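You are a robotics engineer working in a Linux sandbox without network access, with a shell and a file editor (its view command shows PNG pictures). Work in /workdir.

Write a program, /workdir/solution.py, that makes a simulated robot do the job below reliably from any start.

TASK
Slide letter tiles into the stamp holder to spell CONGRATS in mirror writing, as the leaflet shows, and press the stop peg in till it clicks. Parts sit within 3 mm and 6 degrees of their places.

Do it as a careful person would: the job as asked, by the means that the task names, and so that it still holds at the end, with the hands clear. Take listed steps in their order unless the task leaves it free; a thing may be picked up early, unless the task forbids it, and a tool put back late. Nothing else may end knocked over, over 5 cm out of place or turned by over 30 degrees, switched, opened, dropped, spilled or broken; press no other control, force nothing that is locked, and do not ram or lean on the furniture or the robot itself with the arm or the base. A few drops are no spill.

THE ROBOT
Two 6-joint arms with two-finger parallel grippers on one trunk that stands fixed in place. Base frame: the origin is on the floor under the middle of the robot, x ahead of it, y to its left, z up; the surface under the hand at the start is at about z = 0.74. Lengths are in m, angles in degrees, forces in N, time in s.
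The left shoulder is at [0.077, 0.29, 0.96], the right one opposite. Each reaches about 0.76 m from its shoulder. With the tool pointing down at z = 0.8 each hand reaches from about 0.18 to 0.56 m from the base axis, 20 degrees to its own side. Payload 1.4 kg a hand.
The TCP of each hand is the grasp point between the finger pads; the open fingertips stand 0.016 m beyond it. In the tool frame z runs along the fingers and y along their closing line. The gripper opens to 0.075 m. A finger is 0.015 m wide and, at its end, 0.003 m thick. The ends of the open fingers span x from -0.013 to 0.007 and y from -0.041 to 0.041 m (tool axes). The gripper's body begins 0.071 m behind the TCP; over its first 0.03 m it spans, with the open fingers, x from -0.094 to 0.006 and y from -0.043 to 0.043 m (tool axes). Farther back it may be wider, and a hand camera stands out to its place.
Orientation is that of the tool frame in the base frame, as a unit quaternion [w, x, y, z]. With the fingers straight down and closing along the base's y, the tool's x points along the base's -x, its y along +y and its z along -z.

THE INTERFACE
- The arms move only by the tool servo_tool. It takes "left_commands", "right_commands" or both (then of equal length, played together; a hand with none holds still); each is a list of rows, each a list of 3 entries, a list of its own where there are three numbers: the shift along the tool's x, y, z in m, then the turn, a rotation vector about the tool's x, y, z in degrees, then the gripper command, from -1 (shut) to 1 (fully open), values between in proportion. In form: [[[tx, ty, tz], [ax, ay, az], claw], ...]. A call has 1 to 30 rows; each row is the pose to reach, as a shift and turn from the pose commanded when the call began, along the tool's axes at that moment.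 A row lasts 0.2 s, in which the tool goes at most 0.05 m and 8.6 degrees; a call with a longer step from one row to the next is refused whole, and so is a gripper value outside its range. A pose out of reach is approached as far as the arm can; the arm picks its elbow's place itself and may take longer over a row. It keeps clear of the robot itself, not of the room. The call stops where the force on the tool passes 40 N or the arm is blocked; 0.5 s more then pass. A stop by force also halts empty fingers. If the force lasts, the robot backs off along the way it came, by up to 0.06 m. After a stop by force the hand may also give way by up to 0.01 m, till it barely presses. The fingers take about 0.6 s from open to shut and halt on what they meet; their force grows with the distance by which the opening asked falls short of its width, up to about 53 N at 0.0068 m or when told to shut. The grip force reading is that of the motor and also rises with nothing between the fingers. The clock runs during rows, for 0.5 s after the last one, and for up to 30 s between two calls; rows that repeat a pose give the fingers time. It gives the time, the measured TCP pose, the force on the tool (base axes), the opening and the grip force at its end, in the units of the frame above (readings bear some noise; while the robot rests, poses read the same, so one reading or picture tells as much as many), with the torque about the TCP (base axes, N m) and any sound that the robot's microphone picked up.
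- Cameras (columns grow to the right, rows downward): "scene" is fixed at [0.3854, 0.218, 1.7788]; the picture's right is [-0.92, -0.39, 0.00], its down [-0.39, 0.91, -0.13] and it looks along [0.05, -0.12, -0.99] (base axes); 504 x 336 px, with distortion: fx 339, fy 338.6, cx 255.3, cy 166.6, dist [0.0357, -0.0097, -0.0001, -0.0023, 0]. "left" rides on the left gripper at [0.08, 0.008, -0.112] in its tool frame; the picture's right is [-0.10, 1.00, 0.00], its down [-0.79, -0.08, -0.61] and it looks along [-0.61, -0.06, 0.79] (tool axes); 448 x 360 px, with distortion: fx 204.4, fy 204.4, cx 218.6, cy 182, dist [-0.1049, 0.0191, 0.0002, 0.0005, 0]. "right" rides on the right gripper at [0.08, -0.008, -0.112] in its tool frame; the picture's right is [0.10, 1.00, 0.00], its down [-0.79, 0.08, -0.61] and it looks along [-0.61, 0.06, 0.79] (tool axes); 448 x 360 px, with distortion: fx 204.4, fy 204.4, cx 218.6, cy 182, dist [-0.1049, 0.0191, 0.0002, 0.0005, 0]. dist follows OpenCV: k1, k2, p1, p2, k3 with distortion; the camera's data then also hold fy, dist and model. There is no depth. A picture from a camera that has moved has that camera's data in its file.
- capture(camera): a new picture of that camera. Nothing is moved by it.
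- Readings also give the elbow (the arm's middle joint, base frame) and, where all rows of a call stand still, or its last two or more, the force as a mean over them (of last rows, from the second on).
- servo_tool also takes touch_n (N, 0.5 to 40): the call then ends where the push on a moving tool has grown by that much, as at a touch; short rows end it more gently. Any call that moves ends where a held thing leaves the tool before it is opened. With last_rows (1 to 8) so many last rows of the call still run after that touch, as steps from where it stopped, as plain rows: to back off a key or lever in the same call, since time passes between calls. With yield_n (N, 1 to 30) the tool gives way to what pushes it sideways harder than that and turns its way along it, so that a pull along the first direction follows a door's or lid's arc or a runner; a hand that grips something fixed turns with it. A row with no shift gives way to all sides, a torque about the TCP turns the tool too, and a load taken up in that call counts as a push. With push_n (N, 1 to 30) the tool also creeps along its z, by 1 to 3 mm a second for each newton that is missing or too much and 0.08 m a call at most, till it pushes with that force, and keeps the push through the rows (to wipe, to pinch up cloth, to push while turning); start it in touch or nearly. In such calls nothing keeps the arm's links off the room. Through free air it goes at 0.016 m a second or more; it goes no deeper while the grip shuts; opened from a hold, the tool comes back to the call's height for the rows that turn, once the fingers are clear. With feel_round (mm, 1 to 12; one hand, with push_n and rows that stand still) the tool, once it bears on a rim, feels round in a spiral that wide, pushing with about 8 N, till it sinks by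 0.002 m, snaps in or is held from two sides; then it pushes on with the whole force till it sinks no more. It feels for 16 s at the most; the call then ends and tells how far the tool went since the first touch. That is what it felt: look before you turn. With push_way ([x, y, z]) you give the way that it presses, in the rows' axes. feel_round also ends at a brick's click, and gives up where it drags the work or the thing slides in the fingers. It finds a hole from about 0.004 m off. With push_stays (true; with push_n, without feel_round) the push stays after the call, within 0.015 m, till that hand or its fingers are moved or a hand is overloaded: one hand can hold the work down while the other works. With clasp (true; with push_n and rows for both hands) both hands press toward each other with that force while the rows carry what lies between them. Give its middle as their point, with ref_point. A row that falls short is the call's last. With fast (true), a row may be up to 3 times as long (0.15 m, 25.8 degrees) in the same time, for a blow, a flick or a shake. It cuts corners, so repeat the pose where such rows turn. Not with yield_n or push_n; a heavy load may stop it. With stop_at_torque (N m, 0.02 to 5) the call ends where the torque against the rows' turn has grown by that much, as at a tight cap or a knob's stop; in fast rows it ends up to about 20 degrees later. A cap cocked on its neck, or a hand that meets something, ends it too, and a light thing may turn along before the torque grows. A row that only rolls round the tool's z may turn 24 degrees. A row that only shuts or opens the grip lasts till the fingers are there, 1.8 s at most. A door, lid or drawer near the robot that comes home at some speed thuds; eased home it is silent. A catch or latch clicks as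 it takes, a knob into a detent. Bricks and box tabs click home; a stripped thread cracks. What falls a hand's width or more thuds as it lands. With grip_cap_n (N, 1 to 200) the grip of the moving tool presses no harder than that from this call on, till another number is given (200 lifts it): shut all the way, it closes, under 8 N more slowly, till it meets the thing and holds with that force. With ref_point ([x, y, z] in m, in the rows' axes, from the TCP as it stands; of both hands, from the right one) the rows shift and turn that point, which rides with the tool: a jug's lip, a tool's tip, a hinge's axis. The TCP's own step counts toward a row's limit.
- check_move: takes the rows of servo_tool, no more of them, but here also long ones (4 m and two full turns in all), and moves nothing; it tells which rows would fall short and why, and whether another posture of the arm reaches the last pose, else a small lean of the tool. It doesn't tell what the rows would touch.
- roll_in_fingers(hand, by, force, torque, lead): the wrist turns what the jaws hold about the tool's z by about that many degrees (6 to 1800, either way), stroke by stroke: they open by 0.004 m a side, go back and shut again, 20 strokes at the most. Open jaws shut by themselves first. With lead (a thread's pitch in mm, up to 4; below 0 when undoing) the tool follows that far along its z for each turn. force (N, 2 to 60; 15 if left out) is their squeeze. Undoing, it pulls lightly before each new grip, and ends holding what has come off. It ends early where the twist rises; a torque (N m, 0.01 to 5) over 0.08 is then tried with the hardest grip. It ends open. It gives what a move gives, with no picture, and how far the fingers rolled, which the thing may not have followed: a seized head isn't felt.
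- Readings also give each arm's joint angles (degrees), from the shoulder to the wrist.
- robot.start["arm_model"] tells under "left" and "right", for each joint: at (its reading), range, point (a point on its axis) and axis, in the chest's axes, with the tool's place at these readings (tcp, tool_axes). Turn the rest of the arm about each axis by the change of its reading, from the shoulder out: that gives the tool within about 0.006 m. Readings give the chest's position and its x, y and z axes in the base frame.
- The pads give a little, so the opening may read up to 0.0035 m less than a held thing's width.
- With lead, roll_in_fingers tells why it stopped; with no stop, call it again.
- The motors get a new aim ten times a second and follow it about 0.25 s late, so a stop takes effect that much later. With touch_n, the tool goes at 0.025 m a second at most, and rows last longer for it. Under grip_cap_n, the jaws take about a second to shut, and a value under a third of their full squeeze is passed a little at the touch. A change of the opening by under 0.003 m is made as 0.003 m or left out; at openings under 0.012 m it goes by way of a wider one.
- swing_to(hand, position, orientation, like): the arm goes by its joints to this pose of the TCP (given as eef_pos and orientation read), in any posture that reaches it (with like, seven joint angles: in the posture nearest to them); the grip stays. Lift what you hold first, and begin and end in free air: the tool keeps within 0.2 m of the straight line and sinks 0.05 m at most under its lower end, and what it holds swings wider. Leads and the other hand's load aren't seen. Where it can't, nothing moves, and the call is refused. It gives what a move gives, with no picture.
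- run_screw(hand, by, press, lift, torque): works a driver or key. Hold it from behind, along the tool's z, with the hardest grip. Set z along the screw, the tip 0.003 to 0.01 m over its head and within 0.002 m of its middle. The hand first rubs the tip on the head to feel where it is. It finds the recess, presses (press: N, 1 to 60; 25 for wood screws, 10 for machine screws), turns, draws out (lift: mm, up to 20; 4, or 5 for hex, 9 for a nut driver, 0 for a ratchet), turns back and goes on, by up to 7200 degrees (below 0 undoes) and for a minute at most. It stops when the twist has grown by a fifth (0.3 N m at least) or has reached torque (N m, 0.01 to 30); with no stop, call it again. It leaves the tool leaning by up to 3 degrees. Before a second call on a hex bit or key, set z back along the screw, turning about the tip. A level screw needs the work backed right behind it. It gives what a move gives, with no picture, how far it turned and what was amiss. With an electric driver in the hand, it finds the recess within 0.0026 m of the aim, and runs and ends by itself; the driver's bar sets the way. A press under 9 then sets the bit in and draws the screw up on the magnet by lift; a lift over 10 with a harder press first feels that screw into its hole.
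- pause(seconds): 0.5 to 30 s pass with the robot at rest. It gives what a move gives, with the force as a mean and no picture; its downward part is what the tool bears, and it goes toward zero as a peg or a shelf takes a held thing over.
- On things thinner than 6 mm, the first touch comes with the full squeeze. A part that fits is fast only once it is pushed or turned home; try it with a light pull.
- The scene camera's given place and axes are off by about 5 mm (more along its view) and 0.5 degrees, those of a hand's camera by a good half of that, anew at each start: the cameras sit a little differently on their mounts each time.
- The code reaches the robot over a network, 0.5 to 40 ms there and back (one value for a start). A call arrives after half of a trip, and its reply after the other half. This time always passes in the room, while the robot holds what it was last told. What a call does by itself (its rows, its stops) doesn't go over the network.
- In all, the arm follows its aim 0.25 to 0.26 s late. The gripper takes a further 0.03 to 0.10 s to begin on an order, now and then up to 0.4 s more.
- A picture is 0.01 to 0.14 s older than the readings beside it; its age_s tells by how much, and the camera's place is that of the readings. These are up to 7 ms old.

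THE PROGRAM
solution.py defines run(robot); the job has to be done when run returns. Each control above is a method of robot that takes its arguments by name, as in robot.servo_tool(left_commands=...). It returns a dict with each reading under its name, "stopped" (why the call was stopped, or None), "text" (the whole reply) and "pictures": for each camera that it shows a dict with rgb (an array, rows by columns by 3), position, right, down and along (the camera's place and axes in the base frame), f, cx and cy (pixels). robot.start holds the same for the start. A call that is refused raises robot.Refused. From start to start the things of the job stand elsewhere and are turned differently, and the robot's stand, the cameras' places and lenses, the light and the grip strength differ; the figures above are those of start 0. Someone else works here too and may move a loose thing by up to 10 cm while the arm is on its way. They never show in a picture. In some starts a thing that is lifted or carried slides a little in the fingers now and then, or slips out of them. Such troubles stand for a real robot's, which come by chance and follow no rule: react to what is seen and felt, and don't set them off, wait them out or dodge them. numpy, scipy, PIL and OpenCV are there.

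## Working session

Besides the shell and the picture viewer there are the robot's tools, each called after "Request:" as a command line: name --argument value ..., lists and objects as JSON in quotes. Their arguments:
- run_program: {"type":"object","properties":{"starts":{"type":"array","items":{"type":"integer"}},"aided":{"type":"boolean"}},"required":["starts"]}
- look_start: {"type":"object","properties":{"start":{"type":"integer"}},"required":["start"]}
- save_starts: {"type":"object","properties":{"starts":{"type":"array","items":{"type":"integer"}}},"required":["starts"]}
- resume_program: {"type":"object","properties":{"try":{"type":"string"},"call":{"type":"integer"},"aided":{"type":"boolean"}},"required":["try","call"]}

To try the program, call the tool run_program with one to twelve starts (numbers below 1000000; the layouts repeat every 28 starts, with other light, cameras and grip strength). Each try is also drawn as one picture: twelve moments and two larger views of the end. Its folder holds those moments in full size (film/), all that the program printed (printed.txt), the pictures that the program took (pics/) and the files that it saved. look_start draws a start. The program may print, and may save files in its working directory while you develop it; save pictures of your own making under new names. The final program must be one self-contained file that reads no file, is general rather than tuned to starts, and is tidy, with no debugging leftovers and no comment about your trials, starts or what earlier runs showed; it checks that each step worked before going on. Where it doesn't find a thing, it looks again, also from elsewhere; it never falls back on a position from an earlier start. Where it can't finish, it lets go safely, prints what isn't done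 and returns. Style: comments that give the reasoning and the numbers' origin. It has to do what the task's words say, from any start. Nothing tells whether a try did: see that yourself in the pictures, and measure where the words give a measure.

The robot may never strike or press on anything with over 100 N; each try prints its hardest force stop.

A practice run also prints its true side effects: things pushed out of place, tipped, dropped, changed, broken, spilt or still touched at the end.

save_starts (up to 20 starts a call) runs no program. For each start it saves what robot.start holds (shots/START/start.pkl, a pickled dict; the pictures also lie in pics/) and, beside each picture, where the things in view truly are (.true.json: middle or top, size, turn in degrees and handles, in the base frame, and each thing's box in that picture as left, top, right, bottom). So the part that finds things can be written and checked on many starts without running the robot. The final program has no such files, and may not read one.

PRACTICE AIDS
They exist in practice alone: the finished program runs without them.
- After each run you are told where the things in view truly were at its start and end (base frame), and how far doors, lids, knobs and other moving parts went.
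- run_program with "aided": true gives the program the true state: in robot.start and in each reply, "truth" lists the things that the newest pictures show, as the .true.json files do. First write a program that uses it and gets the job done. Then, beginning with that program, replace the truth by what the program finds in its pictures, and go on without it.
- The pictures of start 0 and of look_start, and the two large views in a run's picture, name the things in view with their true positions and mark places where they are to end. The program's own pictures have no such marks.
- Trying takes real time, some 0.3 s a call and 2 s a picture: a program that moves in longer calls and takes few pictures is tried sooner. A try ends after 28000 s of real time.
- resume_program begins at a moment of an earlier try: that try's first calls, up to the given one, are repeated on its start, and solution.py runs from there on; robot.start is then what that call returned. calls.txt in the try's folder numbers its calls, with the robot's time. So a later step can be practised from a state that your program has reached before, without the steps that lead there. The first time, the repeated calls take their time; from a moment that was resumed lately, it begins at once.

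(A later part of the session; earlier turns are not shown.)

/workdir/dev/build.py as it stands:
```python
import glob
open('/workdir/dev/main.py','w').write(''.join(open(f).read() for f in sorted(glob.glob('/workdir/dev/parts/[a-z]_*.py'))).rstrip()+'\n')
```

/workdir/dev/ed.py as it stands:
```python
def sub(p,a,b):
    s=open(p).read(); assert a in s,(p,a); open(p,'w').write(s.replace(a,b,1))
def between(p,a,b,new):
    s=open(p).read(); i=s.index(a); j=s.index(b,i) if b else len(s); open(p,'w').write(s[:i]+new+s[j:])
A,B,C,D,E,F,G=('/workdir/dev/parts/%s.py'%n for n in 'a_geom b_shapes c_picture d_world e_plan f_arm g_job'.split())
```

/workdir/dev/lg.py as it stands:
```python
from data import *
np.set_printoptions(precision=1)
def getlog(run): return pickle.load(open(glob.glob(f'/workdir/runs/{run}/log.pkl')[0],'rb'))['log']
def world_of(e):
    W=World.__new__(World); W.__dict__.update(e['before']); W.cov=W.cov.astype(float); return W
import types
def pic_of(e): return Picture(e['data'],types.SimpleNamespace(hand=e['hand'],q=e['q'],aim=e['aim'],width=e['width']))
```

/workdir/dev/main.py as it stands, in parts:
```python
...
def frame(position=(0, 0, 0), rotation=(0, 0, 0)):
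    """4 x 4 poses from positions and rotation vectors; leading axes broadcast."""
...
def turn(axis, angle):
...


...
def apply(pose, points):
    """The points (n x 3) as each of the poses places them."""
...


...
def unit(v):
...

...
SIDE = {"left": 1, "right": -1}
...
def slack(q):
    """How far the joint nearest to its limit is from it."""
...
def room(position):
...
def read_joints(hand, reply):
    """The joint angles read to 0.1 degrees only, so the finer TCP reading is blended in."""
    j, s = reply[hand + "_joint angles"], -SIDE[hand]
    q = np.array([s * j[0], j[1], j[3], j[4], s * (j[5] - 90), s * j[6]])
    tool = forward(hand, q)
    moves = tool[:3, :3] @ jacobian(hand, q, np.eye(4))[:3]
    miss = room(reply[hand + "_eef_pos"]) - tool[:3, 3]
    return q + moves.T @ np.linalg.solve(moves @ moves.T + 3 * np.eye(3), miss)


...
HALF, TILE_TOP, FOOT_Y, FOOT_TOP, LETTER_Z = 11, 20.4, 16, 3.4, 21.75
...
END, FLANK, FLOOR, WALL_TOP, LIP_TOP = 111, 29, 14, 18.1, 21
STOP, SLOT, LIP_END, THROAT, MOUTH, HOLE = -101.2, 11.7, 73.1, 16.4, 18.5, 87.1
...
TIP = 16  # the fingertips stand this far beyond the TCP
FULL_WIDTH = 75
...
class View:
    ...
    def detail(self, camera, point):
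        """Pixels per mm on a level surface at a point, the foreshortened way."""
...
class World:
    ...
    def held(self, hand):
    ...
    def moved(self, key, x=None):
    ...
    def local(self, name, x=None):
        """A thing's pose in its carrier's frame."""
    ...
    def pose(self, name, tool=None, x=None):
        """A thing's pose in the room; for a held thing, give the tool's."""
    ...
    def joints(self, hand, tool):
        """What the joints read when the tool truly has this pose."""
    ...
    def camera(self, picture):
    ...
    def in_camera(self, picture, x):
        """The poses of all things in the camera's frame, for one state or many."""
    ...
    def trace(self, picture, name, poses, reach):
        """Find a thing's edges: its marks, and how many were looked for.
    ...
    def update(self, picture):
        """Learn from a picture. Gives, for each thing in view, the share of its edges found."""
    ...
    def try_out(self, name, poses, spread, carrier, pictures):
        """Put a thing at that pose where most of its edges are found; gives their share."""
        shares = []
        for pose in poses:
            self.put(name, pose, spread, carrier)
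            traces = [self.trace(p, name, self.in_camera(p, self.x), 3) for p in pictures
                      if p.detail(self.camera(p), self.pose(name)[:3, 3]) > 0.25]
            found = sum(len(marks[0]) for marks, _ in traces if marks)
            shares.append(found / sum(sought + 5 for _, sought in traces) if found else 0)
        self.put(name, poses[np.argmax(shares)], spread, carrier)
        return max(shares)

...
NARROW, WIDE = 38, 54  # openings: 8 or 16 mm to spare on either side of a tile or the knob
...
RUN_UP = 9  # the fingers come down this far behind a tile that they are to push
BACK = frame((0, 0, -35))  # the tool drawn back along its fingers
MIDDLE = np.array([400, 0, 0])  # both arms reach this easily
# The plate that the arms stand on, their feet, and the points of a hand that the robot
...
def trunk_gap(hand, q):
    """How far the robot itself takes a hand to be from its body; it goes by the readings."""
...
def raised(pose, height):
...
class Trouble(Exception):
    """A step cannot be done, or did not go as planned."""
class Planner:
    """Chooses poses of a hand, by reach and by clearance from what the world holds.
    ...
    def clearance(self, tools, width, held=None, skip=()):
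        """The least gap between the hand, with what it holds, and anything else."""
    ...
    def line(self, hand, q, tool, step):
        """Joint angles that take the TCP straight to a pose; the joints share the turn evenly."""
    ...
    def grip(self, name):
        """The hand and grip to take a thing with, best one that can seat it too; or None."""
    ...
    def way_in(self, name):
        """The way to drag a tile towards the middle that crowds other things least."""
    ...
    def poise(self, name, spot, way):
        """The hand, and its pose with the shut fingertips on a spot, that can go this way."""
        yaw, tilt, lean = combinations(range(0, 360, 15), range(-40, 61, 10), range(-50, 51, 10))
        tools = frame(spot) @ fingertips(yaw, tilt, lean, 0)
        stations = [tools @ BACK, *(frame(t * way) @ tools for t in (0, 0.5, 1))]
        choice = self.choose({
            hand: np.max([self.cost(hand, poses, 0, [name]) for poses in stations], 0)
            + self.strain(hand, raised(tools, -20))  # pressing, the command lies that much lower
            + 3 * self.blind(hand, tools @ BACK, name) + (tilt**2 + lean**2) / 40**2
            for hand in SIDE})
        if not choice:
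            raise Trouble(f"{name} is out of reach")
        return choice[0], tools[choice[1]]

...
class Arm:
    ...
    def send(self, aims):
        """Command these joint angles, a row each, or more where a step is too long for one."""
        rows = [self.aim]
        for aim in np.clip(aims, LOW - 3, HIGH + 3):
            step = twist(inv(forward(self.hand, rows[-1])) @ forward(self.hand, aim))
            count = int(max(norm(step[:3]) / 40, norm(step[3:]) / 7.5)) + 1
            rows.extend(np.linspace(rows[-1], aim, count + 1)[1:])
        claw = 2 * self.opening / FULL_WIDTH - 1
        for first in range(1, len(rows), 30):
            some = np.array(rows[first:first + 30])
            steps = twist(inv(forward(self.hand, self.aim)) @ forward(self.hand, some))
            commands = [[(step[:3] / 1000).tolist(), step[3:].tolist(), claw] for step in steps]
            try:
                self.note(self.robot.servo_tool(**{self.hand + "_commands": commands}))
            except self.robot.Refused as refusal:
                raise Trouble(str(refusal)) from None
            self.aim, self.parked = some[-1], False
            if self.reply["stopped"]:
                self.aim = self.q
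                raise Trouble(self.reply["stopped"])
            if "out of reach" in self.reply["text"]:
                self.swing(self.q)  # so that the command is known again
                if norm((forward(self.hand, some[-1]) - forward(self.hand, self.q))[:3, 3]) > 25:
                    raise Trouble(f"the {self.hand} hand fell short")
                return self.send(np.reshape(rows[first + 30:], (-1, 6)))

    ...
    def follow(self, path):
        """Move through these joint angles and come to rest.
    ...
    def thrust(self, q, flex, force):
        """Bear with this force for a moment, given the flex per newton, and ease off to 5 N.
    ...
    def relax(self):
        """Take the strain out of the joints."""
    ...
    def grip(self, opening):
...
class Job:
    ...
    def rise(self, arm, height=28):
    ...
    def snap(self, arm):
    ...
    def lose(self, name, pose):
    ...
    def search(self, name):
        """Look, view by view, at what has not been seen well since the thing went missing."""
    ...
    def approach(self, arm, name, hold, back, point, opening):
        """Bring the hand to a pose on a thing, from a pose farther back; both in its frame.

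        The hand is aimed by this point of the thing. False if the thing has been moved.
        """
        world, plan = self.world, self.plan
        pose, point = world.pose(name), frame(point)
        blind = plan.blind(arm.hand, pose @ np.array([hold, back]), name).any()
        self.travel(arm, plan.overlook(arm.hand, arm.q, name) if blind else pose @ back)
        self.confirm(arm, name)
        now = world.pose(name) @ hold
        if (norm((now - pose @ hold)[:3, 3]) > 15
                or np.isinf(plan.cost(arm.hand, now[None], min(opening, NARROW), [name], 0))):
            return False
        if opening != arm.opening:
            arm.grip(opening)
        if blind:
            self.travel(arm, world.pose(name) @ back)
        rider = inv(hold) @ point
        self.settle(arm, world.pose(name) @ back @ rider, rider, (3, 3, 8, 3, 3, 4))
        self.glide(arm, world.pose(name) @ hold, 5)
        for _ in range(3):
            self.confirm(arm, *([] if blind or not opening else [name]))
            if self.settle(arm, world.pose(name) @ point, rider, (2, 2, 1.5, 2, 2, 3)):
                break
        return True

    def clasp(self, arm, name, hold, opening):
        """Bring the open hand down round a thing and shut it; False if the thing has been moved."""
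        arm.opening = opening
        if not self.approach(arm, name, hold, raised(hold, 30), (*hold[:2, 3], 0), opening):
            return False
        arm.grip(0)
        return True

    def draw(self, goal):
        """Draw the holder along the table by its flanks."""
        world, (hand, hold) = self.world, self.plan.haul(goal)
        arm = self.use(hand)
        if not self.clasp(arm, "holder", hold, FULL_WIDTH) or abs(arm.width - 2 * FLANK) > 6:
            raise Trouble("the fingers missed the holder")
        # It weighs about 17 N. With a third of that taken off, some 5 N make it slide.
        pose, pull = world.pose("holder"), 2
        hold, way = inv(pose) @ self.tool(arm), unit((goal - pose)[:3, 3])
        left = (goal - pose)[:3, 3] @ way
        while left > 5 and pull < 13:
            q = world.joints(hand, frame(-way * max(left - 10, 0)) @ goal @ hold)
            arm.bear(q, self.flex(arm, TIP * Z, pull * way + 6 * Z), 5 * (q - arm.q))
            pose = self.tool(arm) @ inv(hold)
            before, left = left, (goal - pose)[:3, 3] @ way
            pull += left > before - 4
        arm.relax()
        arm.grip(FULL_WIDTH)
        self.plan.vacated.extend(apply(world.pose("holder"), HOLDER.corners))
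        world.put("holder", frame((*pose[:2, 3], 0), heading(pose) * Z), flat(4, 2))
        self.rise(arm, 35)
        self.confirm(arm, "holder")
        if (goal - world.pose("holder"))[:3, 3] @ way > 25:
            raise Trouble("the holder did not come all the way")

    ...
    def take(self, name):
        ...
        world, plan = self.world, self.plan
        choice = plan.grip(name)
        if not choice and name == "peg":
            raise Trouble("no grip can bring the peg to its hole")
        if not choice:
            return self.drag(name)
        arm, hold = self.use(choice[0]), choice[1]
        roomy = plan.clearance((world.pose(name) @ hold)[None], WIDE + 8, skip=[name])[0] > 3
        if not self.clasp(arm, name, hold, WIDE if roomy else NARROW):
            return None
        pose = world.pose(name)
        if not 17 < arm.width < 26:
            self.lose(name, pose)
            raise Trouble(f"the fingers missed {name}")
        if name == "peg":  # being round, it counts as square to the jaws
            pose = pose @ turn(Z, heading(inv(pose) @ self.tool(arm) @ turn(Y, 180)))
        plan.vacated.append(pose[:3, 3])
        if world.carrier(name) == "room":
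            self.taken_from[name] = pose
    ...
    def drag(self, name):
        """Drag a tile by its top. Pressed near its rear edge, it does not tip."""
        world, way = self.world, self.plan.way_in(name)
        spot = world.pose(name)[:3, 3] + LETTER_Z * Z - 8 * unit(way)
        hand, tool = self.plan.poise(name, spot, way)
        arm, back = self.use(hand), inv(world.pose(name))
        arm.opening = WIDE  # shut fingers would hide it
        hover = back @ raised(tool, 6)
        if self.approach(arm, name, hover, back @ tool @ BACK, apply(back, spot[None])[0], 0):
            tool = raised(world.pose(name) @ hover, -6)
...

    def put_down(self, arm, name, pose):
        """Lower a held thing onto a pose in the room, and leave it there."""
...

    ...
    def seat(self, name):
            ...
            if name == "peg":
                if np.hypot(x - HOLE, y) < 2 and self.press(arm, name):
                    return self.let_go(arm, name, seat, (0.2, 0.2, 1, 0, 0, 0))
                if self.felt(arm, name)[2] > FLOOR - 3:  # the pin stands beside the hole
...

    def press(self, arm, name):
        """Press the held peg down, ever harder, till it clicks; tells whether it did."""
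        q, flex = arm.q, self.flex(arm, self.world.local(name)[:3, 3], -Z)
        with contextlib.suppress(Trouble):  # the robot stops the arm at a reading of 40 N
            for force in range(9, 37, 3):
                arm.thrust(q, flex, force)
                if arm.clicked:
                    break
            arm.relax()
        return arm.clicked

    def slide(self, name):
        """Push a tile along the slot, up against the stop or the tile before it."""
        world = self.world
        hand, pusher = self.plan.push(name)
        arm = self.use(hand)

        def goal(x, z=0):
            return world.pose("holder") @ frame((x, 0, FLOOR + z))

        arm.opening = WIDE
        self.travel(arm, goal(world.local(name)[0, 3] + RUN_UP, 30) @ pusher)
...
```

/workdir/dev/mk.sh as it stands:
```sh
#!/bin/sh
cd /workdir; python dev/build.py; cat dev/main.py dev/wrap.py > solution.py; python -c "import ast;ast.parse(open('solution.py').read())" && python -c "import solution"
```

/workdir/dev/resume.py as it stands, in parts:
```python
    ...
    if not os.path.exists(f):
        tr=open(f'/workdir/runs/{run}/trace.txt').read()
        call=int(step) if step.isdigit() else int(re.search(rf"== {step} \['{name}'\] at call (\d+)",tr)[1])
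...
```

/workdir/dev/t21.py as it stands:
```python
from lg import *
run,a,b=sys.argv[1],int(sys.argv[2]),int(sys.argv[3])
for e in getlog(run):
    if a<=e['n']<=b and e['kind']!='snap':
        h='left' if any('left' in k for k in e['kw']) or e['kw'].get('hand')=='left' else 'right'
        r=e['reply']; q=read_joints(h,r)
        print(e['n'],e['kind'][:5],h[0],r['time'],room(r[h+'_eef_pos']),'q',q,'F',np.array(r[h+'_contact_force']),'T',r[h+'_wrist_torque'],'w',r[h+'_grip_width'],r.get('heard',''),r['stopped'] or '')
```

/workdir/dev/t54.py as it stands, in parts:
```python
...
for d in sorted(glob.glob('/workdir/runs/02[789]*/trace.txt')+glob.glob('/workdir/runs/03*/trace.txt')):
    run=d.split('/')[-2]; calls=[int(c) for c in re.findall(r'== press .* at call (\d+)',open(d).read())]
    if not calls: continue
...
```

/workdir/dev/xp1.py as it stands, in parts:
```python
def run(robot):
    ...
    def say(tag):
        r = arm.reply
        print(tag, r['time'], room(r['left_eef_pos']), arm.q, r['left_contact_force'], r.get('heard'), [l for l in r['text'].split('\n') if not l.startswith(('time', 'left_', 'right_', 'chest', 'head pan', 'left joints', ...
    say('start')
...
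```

View /workdir/dev/m.png

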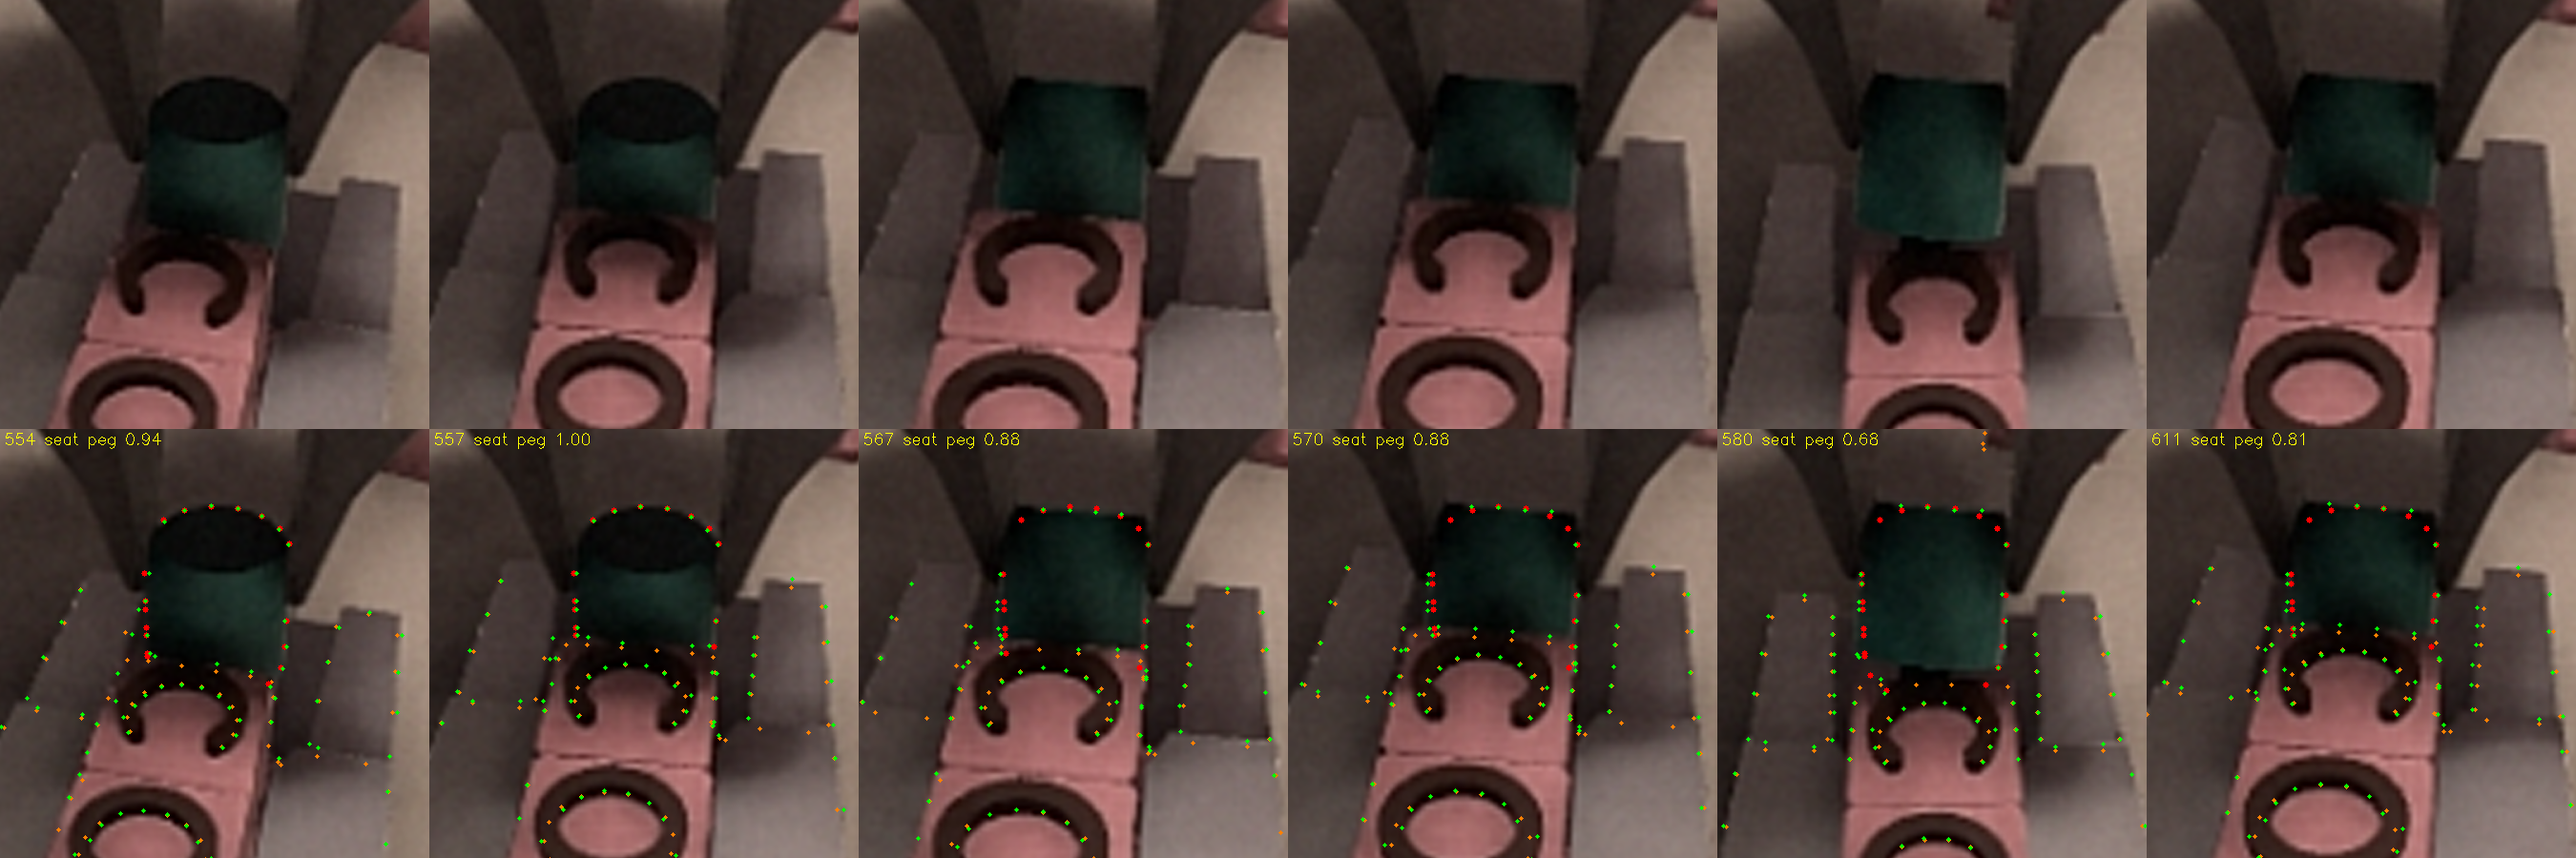

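```bash
cd /workdir/dev && cat > t59.py <<'E'
from lg import *
import glob,re,os
for run in sorted(glob.glob('/workdir/runs/03[0589]_start*')+glob.glob('/workdir/runs/02[89]_start*')):
    if not os.path.exists(run+'/log.pkl'): continue
    L=open(run+'/trace.txt').read().split('\n'); log=None
    for i,l in enumerate(L):
        if l.startswith('== press'):
            n=int(l.split()[-1]); log=log or {e['n']:e for e in getlog(run.split('/')[-1]) if e['kind']!='snap'}
            est=lambda s:re.sub(' +',' ',re.search(r'est \[(.*?)\]',s).group(1)).split()[:3]
            h='left' if ' l ' in L[i-1][:14] else 'right'
            k=n-1
            while log.get(k,{}).get('kind')!='servo_tool': k-=1
            p0=room(log[k]['reply'][h+'_eef_pos']); F=log[k]['reply'][h+'_contact_force'][2]; zs=[]; k=n+1
            while log.get(k,{}).get('kind')=='servo_tool' and len(zs)<11:
                r=log[k]['reply']; zs.append('%.1f'%(room(r[h+'_eef_pos'])-p0)[2]+('*' if r.get('heard') else '')); k+=1
                if r.get('heard') or r['stopped']: break
            tr=re.search(r'true (.*?) yaw',L[i-1])
            print(run.split('/')[-1][:3],run.split('start')[-1],h[0],*est(L[i-2]),'>',*est(L[i-1]),re.sub(' +',' ',tr.group(1)) if tr else '','F',F,'|',*zs)
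E
python t59.py
```

```text
028 28 l 87.5 0.6 17.2 > 87.6 -0.1 13. [87.1 -0.2] z13 F 3.7 | -1.5 -2.8 -3.9 -5.3 -9.9*
028 31 r 87. 0.4 19.2 > 87.1 0.3 13. [87.5 0.1] z12 F 4.6 | -2.2 -3.1 -4.9 -5.8 -9.8*
028 32 r 87.7 0.1 18. > 87.8 0.1 13.6 [86.6 -1. ] z14 F 2.5 | -2.4 -3.8 -5.1 -6.3 -11.1*
028 33 l 87.2 0.1 17.6 > 87. -0.1 13.1 [87. -1.] z13 F 3.9 | -2.4 -3.4 -4.6 -6.6 -11.4*
028 46 l 87.2 -0.1 17.4 > 86.6 -0.1 12.9 [87.5 0.1] z13 F 3.3 | -1.7 -2.6 -3.9 -4.9 -5.7 -9.5*
028 50 l 87.5 0.3 17.2 > 87.6 -0.3 12.1 [86.7 -0.9] z12 F 5.5 | -1.8 -2.7 -3.6 -4.4 -6.4 -7.2 -8.9 -10.4 -15.9*
029 34 l 86.7 -0.1 19.5 > 87.9 0.2 13.2 [87. 0.7] z14 F 1.7 | -1.8 -2.6 -3.3 -5.2 -6.0 -11.2*
029 38 r 86.8 -0.4 16.4 > 86.4 -0.2 11.8 [86.8 0.3] z12 F 6.3 | -1.0 -2.2 -3.5 -7.8*
029 41 r 87.1 0.6 18.3 > 86.2 0.2 13.8 [86.4 0.3] z13 F 4.1 | -1.9 -3.0 -4.3 -5.7 -6.3 -10.7*
029 42 r 86.6 -0.6 17.9 > 88.3 0.2 13.8 [88.2 -0.5] z13 F 2.2 | -2.0 -3.2 -3.9 -4.8 -5.7 -9.5*
029 43 r 86.5 0.1 17.6 > 87.7 0. 13.7 [86.7 -0.9] z14 F 2.7 | -1.9 -2.4 -3.4 -3.9 -5.4 -6.3 -8.2 -12.5*
029 45 r 87. 0.8 16.5 > 87.1 0. 12.8 [87. -0.6] z13 F 3.6 | -1.3 -1.8 -3.3 -4.0 -4.9 -8.8*
030 39 l 87.6 0.3 18.6 > 87.5 0.2 12.3 [86.3 0.1] z12 F 4.3 | -2.0 -5.0 -6.4 -9.9*
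030 44 r 87.5 -0.2 16.1 > 87.5 0. 13.3 [87. -0.8] z13 F 1.8 | -3.0 -5.3 -10.1*
030 47 r 86.5 -0.3 17.8 > 86.5 0.2 12.5 [85.6 -0.9] z12 F 1.7 | -1.4 -2.4 -3.2 -4.7 -5.2 -6.0 -7.3 -11.3*
030 48 l 87. -0.8 17.3 > 87.1 0.4 13.1 [86.8 0.2] z14 F 2.0 | -2.2 -3.6 -5.2 -9.0*
030 49 r 87.1 -0.3 16.2 > 86.1 0.2 12.8 [86.3 0.9] z13 F 1.5 | -2.3 -4.0 -5.3 -9.1*
030 51 r 86.8 -0.5 20.8 > 87.6 -0.1 13.2 [86.8 0.8] z14 F 2.6 | -2.2 -3.2 -3.9 -4.6 -6.6 -8.1 -9.6 -7.7*
030 52 r 87.8 -0.1 17.2 > 88.9 0.1 13. [88.2 0.5] z12 F 2.3 | -3.2 -4.1 -5.5 -9.0*
030 53 r 87. -0.2 16.4 > 87.3 -0. 13.1 [86.5 -0.4] z14 F 2.8 | -1.9 -2.6 -3.3 -4.2 -5.5 -6.4 -7.8 -12.8*
035 60 r 87.9 -0.4 16.9 > 88.3 -0.1 13.7  F 3.5 | -2.7 -3.6 -5.0 -6.5 -11.2*
035 67 l 86.9 -0.7 19.9 > 87. -0.1 13.2  F 3.9 | -2.0 -4.9 -9.4*
035 71 r 87.1 0.4 17.3 > 87.7 -0.2 13.5  F 2.0 | -1.9 -2.6 -3.3 -5.0 -6.0 -10.0*
035 74 l 87.5 0.7 17.8 > 86.9 -0.4 11.6  F 3.2 | -2.5 -3.0 -3.4 -4.5 -9.0*
035 78 l 87.4 0.2 17.8 > 87.9 -0.1 11.6  F 3.9 | -1.7 -2.5 -3.4 -3.9 -5.6 -6.8 -8.3 -9.8 -16.3*
035 91 l 88.5 0.7 20.3 > 86.4 -0.3 12.6  F 0.8 | -6.1 -7.7 -4.5
035 91 l 86.6 -0.6 17.6 > 86.4 -0.2 11.6  F 5.4 | -3.7 -5.0 -8.2 -2.5
035 91 l 87.8 0.5 18.1 > 88. 0.6 12.4  F 1.4 | -3.9 -5.3 -7.1 -1.2
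035 91 l 87.2 0.1 18.7 > 86.6 -0.2 13.5  F 1.9 | -4.1 -5.8 -8.3 -3.5
035 91 l 84.1 -1.4 16.9 > 86.3 -0.1 13.  F 1.5 | -6.3 -7.7 -10.7 -5.7
038 106 l 87.2 0.2 18. > 88. -0.5 13.1  F 4.8 | -2.4 -2.7 -3.5 -4.8 -4.8 -8.3*
038 119 l 87.1 -0.3 18.4 > 86.8 -0. 12.1  F 5.1 | -2.9 -3.7 -4.1 -8.1*
038 147 l 87.8 -0.3 19.7 > 86.1 -0. 13.4  F 4.2 | -4.3 -5.0 -8.3*
038 65 r 87.1 -0.6 16.2 > 86. 0. 12.8  F 1.2 | -2.5 -2.8 -2.9 -4.1 -4.4 -8.5*
038 68 r 87.6 -0.6 16.9 > 87.6 0.1 13.3  F 1.6 | -2.1 -2.5 -3.6 -4.1 -7.9*
038 76 l 86.7 0.7 19.7 > 86.6 0.4 12.9  F 2.7 | -2.4 -3.6 -3.9 -8.2*
039 56 l 87.4 -0.3 18.3 > 87.4 -0. 13.  F 4.1 | -1.9 -2.3 -3.5 -3.7 -4.2 -8.5*
039 59 r 86.9 0.1 17.6 > 85.7 0.5 14.6  F 3.7 | -1.5 -1.5 -1.6 -1.6 -1.3 -1.5 -8.6 -8.2
039 61 l 86.8 0.4 18.6 > 87. -0. 12.7  F 4.1 | -2.0 -2.3 -3.5 -4.1 -8.2*
039 62 l 87. 0. 16.1 > 86.9 0.2 11.8  F 2.1 | -1.5 -2.7 -2.8 -3.7 -7.4*
039 66 r 87.7 -0.2 17.8 > 86.9 -0.1 12.2  F 4.6 | -1.7 -2.6 -2.8 -3.4 -7.3*
039 69 r 86.5 -0.6 17.2 > 86.7 -0.1 13.7  F 4.5 | -2.3 -2.6 -4.0 -4.4 -8.3*
039 70 r 87.3 0.8 18.2 > 87.5 0.1 13.7  F 2.2 | -2.1 -2.4 -3.5 -3.7 -4.0 -8.3*
039 85 r 86.8 -0.1 16.4 > 86. -0. 12.7  F 3.6 | -1.8 -1.8 -2.1 -3.3 -3.8 -3.5 -7.0*
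039 86 r 86.8 -0.2 16.2 > 86.3 -0.1 12.8  F 1.7 | -2.5 -3.4 -3.9 -7.0*
039 95 l 87.4 -0. 18.9 > 86.5 0.1 14.2  F 2.8 | -2.1 -2.4 -2.5 -4.0 -4.2 -4.4 -7.4*
039 99 r 87.5 0.6 16.6 > 88.2 -0. 13.7  F 2.3 | -3.3 -4.0 -4.2 -8.0*
```

```bash
cd /workdir/dev && cat > t60.py <<'E'
from lg import *
np.set_printoptions(precision=2,linewidth=200,suppress=True)
def go(run,ns=None,where=None,lim=3):
    k=0
    for e in getlog(run):
        if e['kind']!='snap' or (ns and e['n'] not in ns): continue
        W=world_of(e); name=W.held(e['hand'])
        if not name or (where and (e['where'],name=='peg')!=where): continue
        k+=1
        if not ns and k>lim: break
        p=pic_of(e); W.update(p); local=W.local(name); c=np.array([1,0,TIP-6.])
        out=[W.try_out(name,[frame(c)@turn(Y,a)@frame(-c)@local],np.full(6,.4),e['hand'],[p]) for a in range(-50,51,10)]
        print(run[-7:],e['n'],name,e['where'][:4],' '.join('%2.0f'%(100*o) for o in out))
go('039_start59',[539,542,545,557,567,580,662,665,746,750,899])
for r in ('039_start56','039_start85','039_start62','039_start95','038_start119'):
    go(r,where=('seat',True),lim=2); go(r,where=('seat',False),lim=1)
go('035_start91',[460])
E
python t60.py
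```

```text
Traceback (most recent call last):
  File "/workdir/dev/t60.py", line 14, in <module>
    go('039_start59',[539,542,545,557,567,580,662,665,746,750,899])
    ~~^^^^^^^^^^^^^^^^^^^^^^^^^^^^^^^^^^^^^^^^^^^^^^^^^^^^^^^^^^^^^
  File "/workdir/dev/t60.py", line 12, in go
    out=[W.try_out(name,[frame(c)@turn(Y,a)@frame(-c)@local],np.full(6,.4),e['hand'],[p]) for a in range(-50,51,10)]
         ~~~~~~~~~^^^^^^^^^^^^^^^^^^^^^^^^^^^^^^^^^^^^^^^^^^^^^^^^^^^^^^^^^^^^^^^^^^^^^^^
  File "/workdir/dev/main.py", line 839, in try_out
    if p.detail(self.camera(p), self.pose(name)[:3, 3]) > 0.25]
                                ~~~~~~~~~^^^^^^
  File "/workdir/dev/main.py", line 598, in pose
    return pose if carrier == "room" else tool @ pose
                                          ~~~~~^~~~~~
ValueError: matmul: Input operand 0 does not have enough dimensions (has 0, gufunc core with signature (n?,k),(k,m?)->(n?,m?) requires 1)
```

```bash
cd /workdir/dev && python - <<'E'
from ed import *
sub(D,'''            traces = [self.trace(p, name, self.in_camera(p, self.x), 3) for p in pictures
                      if p.detail(self.camera(p), self.pose(name)[:3, 3]) > 0.25]
''','''            near = [p for p in pictures
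                    if carrier in SIDE or p.detail(self.camera(p), self.pose(name)[:3, 3]) > 0.25]
            traces = [self.trace(p, name, self.in_camera(p, self.x), 3) for p in near]
''')
E
sh mk.sh; rm -f ../trace.txt; python t60.py
```

```text
start59 539 peg take 35 30 58 76 82 81 81 68 54 48 48
start59 542 peg seat 31 43 58 72 82 81 81 64 42 48 40
start59 545 peg seat 56 43 67 68 73 71 77 56 47 33 42
start59 557 peg seat 52 58 68 76 73 74 74 67 47 56 53
start59 567 peg seat 17 38 38 48 59 67 64 62 50 50 61
start59 580 peg seat 25 34 54 42 52 70 68 60 64 52 43
start59 662 peg reco 44 52 63 56 53 60 64 50 54 40 38
start59 665 peg seat 48 44 70 52 65 63 75 54 50 56 58
start59 746 peg reco 34 44 60 52 59 67 62 40 41 54 42
start59 899 peg reco 26 41 44 52 80 81 54 76 42 38 37
start56 619 peg seat 31 33 56 79 81 74 75 67 54 54 56
start56 622 peg seat 34 38 68 79 71 77 63 47 35 53 55
start56 111 S seat 10 31 44 78 77 82 79 80 67 56 59
start85 494 peg seat 52 71 52 66 82 83 77 46 40 32 36
start85 497 peg seat 52 71 54 59 82 83 83 50 48 50 42
start85 78 S seat 30 40 42 74 80 89 80 85 73 66 63
start62 610 peg seat 39 49 56 68 72 76 71 58 46 42 42
start62 613 peg seat 48 51 50 68 79 79 79 67 54 42 27
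start62 109 S seat 72 71 78 79 80 86 87 71 79 79 82
start95 588 peg seat 57 58 63 83 83 81 79 68 38 41 43
start95 591 peg seat 67 63 68 77 78 77 71 63 39 41 44
start95 116 S seat 62 67 69 71 65 79 72 69 74 78 82
tart119 644 peg seat 57 54 60 81 83 79 79 56 52 62 58
tart119 647 peg seat 32 29 60 81 78 77 76 68 68 59 57
tart119 112 S seat 35 48 58 79 76 88 77 69 56 68 76
start91 460 G reco 35 40 60 70 69 79 77 53 42 65 68
```

```bash
cd /workdir/dev && python - <<'E'
from ed import *
sub(D,'''            near = [p for p in pictures
                    if carrier in SIDE or p.detail(self.camera(p), self.pose(name)[:3, 3]) > 0.25]
            traces = [self.trace(p, name, self.in_camera(p, self.x), 3) for p in near]
''','''            traces = [self.trace(p, name, self.in_camera(p, self.x), 3) for p in pictures
                      if p.detail(self.camera(p), self.pose(name)[:3, 3]) > 0.25]
''')
E
sh mk.sh; rm -f ../trace.txt; grep wall ../runs/039_start92/trace.txt; cat > t61.py <<'E'
from lg import *
e=[e for e in getlog('039_start92') if e['kind']=='snap' and e['n']==295][0]
W=world_of(e); P=Planner(W); P.wall=(np.array([1,1,0])/2**.5,661); n='G'
way=P.way_in(n); spot=W.pose(n)[:3,3]+LETTER_Z*Z-8*unit(way); h,t=P.poise(n,spot,way); print(way,h,W.joints(h,t))
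for k,T in dict(t=t,back=t@BACK,hover=raised(t,6),up40=raised(frame(way)@t,40)).items():
    q=W.joints(h,T); print(k,'trunk',trunk_gap(h,q),'slack',slack(q),'clear',P.clearance(T[None],0,skip=[n]))
E
python t61.py
```

```text
   wall 0 [70.7 70.7  0. ] 659.9487217745859 missing set()
[64.8 69.5  0. ] right [ 17.2  45.2 121.4  57.5  -0.2  25.5]
t trunk 9.061224903015223 slack 26.520060027932104 clear [13.9]
back trunk 19.7728497877973 slack 18.29933767297831 clear [27.5]
hover trunk 3.06530491474237 slack 25.498506822568913 clear [19.9]
up40 trunk 61.13293387524442 slack 6.324108319841969 clear [33.6]
```

```bash
cd /workdir/dev && python - <<'E'
from ed import *
sub(E,'''        stations = [tools @ BACK, *(frame(t * way) @ tools for t in (0, 0.5, 1))]
''','''        stations = [tools @ BACK, raised(tools, HOVER),
                    *(frame(t * way) @ tools for t in (0, 0.5, 1))]
''')
sub(E,'''BACK = frame((0, 0, -35))  # the tool drawn back along its fingers
''','''HOVER = 6  # and are lined up this high over one that they are to drag
BACK = frame((0, 0, -35))  # the tool drawn back along its fingers
''')
sub(G,'''        The hand is aimed by this point of the thing. False if the thing has been moved.
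''','''        The hand is aimed by this point of the thing.
''')
sub(G,'''[name], 0))):
            return False
''','''[name], 0))):
            raise Trouble(f"the way to {name} has changed")
''')
sub(G,'''                break
        return True

    def clasp(self, arm, name, hold, opening):
        """Bring the open hand down round a thing and shut it; False if the thing has been moved."""
        arm.opening = opening
        if not self.approach(arm, name, hold, raised(hold, 30), (*hold[:2, 3], 0), opening):
            return False
        arm.grip(0)
        return True
''','''                break

    def clasp(self, arm, name, hold, opening):
        """Bring the open hand down round a thing and shut it."""
        arm.opening = opening
        self.approach(arm, name, hold, raised(hold, 30), (*hold[:2, 3], 0), opening)
        arm.grip(0)
''')
sub(G,'''        if not self.clasp(arm, "holder", hold, FULL_WIDTH) or abs(arm.width - 2 * FLANK) > 6:
''','''        self.clasp(arm, "holder", hold, FULL_WIDTH)
        if abs(arm.width - 2 * FLANK) > 6:
''')
sub(G,'''        if not self.clasp(arm, name, hold, WIDE if roomy else NARROW):
            return None
''','''        self.clasp(arm, name, hold, WIDE if roomy else NARROW)
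''')
between(G,'''        hover = back @ raised(tool, 6)''','''    def put_down''','''        hover = back @ raised(tool, HOVER)
        self.approach(arm, name, hover, back @ tool @ BACK, apply(back, spot[None])[0], 0)
        tool = raised(world.pose(name) @ hover, -HOVER)
        q = world.joints(hand, tool)
        # Under 4 N, the joints' friction could lift the fingers off it.
        flex = self.flex(arm, TIP * Z, 2 * unit(way) - 4 * Z)
        arm.follow(np.vstack([np.linspace(arm.q, q, 5), np.linspace(q, q + flex, 12),
                              self.plan.line(hand, q, frame(way) @ tool, 4) + flex]))
        self.rise(arm, 40)
        self.lose(name, frame(way) @ world.pose(name))
        arm.grip(WIDE)
        self.snap(arm)

''')
sub(G,'''                if np.hypot(x - HOLE, y) < 2 and self.press(arm, name):
''','''                # The pin has 1.5 mm of play in the hole's mouth, which is about 1 mm deep.
                play = 2 if z < FLOOR - 0.5 else 1.3
                if np.hypot(x - HOLE, y) < play and self.press(arm, name):
''')
between(G,'''    def press(self''','''    def slide''','''    def press(self, arm, name):
        """Press the held peg down, ever harder, till it clicks; False if it stands on the rim.

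        In the hole it gives by over 1 mm between 9 and 18 N. On the rim it does not, and
        a harder push would tip it between the jaws.
        """
        q, flex = arm.q, self.flex(arm, self.world.local(name)[:3, 3], -Z)
        heights, stuck = [], False
        with contextlib.suppress(Trouble):  # the robot stops the arm at a reading of 40 N
            for force in range(9, 37, 3):
                arm.thrust(q, flex, force)
                heights.append(self.tool(arm)[2, 3])
                stuck = force >= 18 + 6 * self.plan.doubt and np.ptp(heights) < 0.6
                if arm.clicked or stuck:
                    break
            arm.relax()
        if not arm.clicked and not stuck:
            raise Trouble("the peg did not click")
        return arm.clicked

''')
E
sh mk.sh; rm -f ../trace.txt; python t61.py; python t31.py 8 18 | cut -c1-200
```

```text
[64.8 69.5  0. ] right [ 13.1  41.4 125.5  52.6  -6.8  11.5]
t trunk 12.86756911060948 slack 31.43055668898421 clear [16.]
back trunk 19.335450855444776 slack 22.99116354984453 clear [20.2]
hover trunk 12.899481070841944 slack 30.315423542044577 clear [19.9]
up40 trunk 61.87766942736599 slack 12.93536822650708 clear [34.3]
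8 H1.2 | G drag r [65. 69.] tilt30 blindTrue ok | peg l  yaw 180 tilt 0 cost 1.1 gap 4.6 5s
18 H0.5 | R via | G drag r [25. -1.] tilt30 blindTrue AGAIN | C via | peg l  yaw -0 tilt -10 cost 1.4 gap 3.9 5s
```

```bash
cd /workdir && grep -h "stopped\|heard" runs/039_start95/trace.txt | cut -c1-260; for s in 61 99; do sed -n "/take \['S'\]/,/seat \['S'\]/p" runs/039_start$s/trace.txt | sed 's/ F \[.*//; s/  */ /g' | cut -c1-110; done
```

```text
  call 607 servo_tool ['heard: snap', 'stopped in row 8 (left hand): the force on the tool passed its limit at 40 N (the readings are from after the stop); the commanded pose is now the measured one']
== take ['S'] at call 58
 65 approach l S w53.8 share 0.94 h 0.97 est [-45.3 149.5 0. 0. 0. 149.6] 
 71 approach l S w53.8 share 0.95 h 0.93 est [-45.3 149.6 0. 0. 0. 149.5] 
 82 approach l S w53.8 share 0.95 h 0.87 est [-45.3 149.6 0. 0. 0. 149.4] 
 93 approach l S w53.8 share 0.90 h 0.94 est [-45.3 149.7 0. 0. 0. 149.2] 
!! trouble the fingers missed S
== recover [] at call 102
 109 recover l w0.0 
== search ['S'] at call 109
 113 search l S w0.0 share 1.00 h 0.92 est [-45.8 149.9 0. 0. 0. -29.1] 
 115 search l S w0.0 share 1.00 h 0.96 est [-45.8 150. 0. 0. 0. -29.2] 
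== take ['S'] at call 115
 119 approach l S w53.4 share 1.00 h 0.71 est [-45.7 150. 0. 0. 0. -30.1] 
 126 approach l S w53.4 share 0.95 h 0.93 est [-45.6 150. 0. 0. 0. -30.3] 
 131 approach l S w53.4 share 0.91 h 0.84 est [-45.6 150. 0. 0. 0. -30.4] 
 135 take l S w20.7 share 0.85 h 0.71 inhand [15.8 0.2 21.4] 
== seat ['S'] at call 135
== take ['S'] at call 60
 63 approach r S w54.3 share 0.00 h 0.96 est [ -95.7 126.2 0. -0. -0. -130.7] 
!! trouble S is not where it should be
== recover [] at call 63
 68 recover r w54.3 
== search ['S'] at call 68
 71 search r S w54.3 
 78 search l S w0.0 
 82 search l S w0.0 
 88 search r S w54.3 share 0.95 h 0.71 est [-122.4 199.3 0. 0. 0. 45.4] 
 90 search r S w54.3 share 0.95 h 0.64 est [-122.4 199.4 0. 0. 0. 45.4] 
== take ['S'] at call 90
 94 approach r S w54.3 share 0.91 h -1.00 est [-121.9 199.5 0. 0. 0. 44.4] 
 98 approach r S w54.3 share 0.94 h -1.00 est [-121.9 199.2 0. 0. 0. 43.3] 
 104 approach r S w54.3 share 0.89 h -1.00 est [-122. 199.1 0. 0. 0. 43.2] 
 108 take r S w20.9 share 0.86 h -1.00 inhand [14.1 0. 20.9] 
== seat ['S'] at call 108
```

```bash
cd /workdir/dev && python t21.py 039_start61 66 103 | grep -v pause | cut -c1-110; python t50.py 039_start61 94 103 | cut -c1-60
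```

```text
66 servo l 134.3 [662.5  21.   97.4] q [-31.3  77.2  25.3  33.7 -35.2 -36. ] F [ 3.  -0.9  0.3] T [-0.04, 0.06
67 servo l 135.8 [649.9  27.8  44.1] q [-31.4  80.5  28.4  32.1 -35.1 -35.7] F [-6.9  3.9  1.5] T [-0.08, -0.0
68 servo l 137.5 [654.8  23.1  69.1] q [-31.5  79.6  25.4  34.2 -35.2 -35.7] F [ 5.8 -3.3 -1.2] T [0.02, 0.05,
69 servo l 140.4 [653.1  27.1  24.3] q [-31.4  81.8  30.8  27.1 -35.6 -36.1] F [ 0.2 -1.1  3.7] T [-0.12, 0.07
72 servo l 143.1 [657.3  24.7  37.9] q [-31.4  81.5  29.   28.1 -35.6 -36.1] F [-6.6  3.6  1.1] T [-0.01, -0.0
73 servo l 144.7 [652.3  27.4  25.1] q [-31.4  82.2  29.7  28.3 -35.6 -36.3] F [ 4.2 -3.6  2.7] T [-0.11, 0.09
74 servo l 146.2 [657.5  23.4  39.6] q [-31.4  82.2  26.9  29.7 -35.6 -36.9] F [-7.   4.3  1.7] T [0.02, -0.02
75 servo l 147.7 [653.8  27.   25.9] q [-31.4  83.4  27.2  29.5 -35.7 -35.6] F [ 4.4 -3.6  2.1] T [-0.07, 0.05
76 servo l 149.2 [661.9  21.5  55.1] q [-31.4  81.9  24.7  30.8 -35.7 -36.6] F [-4.7  2.   1. ] T [0.0, -0.06,
77 servo l 150.7 [652.9  26.5  25.3] q [-31.5  83.4  27.1  29.7 -35.7 -35.9] F [ 4.5 -2.4  3.2] T [-0.12, 0.02
78 servo l 152.2 [661.8  20.8  60.3] q [-31.5  82.2  23.1  32.2 -35.9 -36.6] F [-5.   3.3  1.1] T [-0.04, 0.01
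79 servo l 153.8 [655.1  27.7  24.6] q [-31.3  83.8  26.7  29.5 -36.1 -36.8] F [ 4.9 -4.2  1. ] T [-0.05, 0.12
83 servo l 157.5 [661.4  22.9  48.5] q [-31.3  82.2  25.4  30.1 -35.6 -36.5] F [ 0.5 -1.5 -0.7] T [-0.04, -0.0
84 servo l 159.0 [654.4  27.1  25.2] q [-31.3  82.7  28.9  28.2 -35.6 -36.3] F [ 3.7 -4.7  3.1] T [-0.03, 0.04
85 servo l 160.5 [660.5  23.3  47.2] q [-31.3  82.2  25.6  30.4 -35.6 -36.9] F [-4.3  2.3  0.8] T [-0.02, -0.0
86 servo l 162.1 [654.9  26.   25.4] q [-31.3  83.5  27.1  29.2 -35.2 -36.1] F [ 4.2 -3.   1.1] T [-0.04, 0.03
87 servo l 163.6 [659.5  22.8  49.4] q [-31.3  83.4  22.3  32.9 -35.1 -36.1] F [-7.2  3.6  0.6] T [-0.02, -0.0
88 servo l 165.1 [654.2  26.3  29.7] q [-31.2  84.8  23.1  32.6 -34.9 -35.6] F [ 0.8 -0.8 -1. ] T [0.07, 0.0, 
89 servo l 166.6 [666.3  19.3  54.5] q [-31.3  83.2  22.8  30.3 -35.4 -36.6] F [-11.8   6.5  -1.2] T [-0.05, -
90 servo l 168.3 [654.5  27.5  25.8] q [-31.2  84.   25.7  30.5 -35.4 -36. ] F [ 5.  -3.8  0.3] T [-0.12, 0.08
94 servo l 172.1 [655.2  27.1  41.8] q [-31.2  83.8  22.4  34.1 -35.5 -36.4] F [-5.7  2.4 -0.6] T [0.02, 0.02,
95 servo l 173.6 [654.4  27.7  28.5] q [-31.2  84.6  23.7  32.3 -35.5 -36.6] F [ 1.5 -2.  -1.8] T [0.01, 0.08,
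96 servo l 175.1 [663.8  22.8  47.8] q [-31.2  83.3  23.6  30.5 -35.6 -36.6] F [-1.3  0.8 -2.2] T [0.03, -0.01
97 servo l 176.7 [657.2  25.8  39.4] q [-31.2  82.3  26.5  30.4 -35.3 -36.6] F [-4.9  2.1  0.6] T [0.03, -0.08
98 servo l 178.2 [654.9  26.4  25.6] q [-31.2  83.4  27.1  29.4 -35.  -36.2] F [ 3.8 -2.3 -0.5] T [0.06, 0.01,
99 servo l 179.7 [657.2  24.3  47.2] q [-31.2  83.1  23.   33.4 -34.7 -36. ] F [-10.7   4.8   0.5] T [-0.01, -
100 servo l 181.2 [655.6  25.7  29. ] q [-31.1  84.6  23.6  31.8 -34.5 -35.5] F [ 3.2 -2.6 -0.6] T [0.03, 0.08
101 servo l 182.8 [668.5  15.1  63.5] q [-31.5  82.5  22.8  29.6 -35.4 -35.9] F [-9.3  6.   0.6] T [-0.02, -0.
102 servo l 184.1 [668.6  15.2  63.5] q [-31.5  82.7  22.5  29.8 -35.5 -36.3] F [-4.8  3.2  0.1] T [-0.02, 0.0
94 d [ 0.4 -1.1  0.7 -1.9 -0.8 -0.7] K d [ 0.5 -1.6  1.  -0.
95 d [ 0.4 -1.9  1.  -1.5 -0.8 -0.5] K d [ 0.5 -2.7  1.5 -0.
96 d [ 0.3 -0.6 -1.9  0.3 -0.7 -0.5] K d [ 0.5 -0.8 -2.6  0.
97 d [ 0.3  0.4  0.1  0.4  1.  -0.5] K d [ 0.5  0.5  0.2  0.
98 d [ 0.3 -0.7  1.4 -1.5  1.1  1.1] K d [ 0.5 -1.   2.  -0.
99 d [ 0.3 -0.4  1.  -1.5  0.8  0.9] K d [ 0.5 -0.5  1.4 -0.
100 d [ 0.3 -1.9  2.6 -2.1  0.6  1. ] K d [ 0.4 -2.7  3.7 -0
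101 d [-0.3  0.2 -1.6  0.1 -1.3 -1. ] K d [-0.5  0.2 -2.2  0
102 d [-0.3  0.  -1.3 -0.1 -1.2 -0.6] K d [-0.5  0.  -1.8 -0
```

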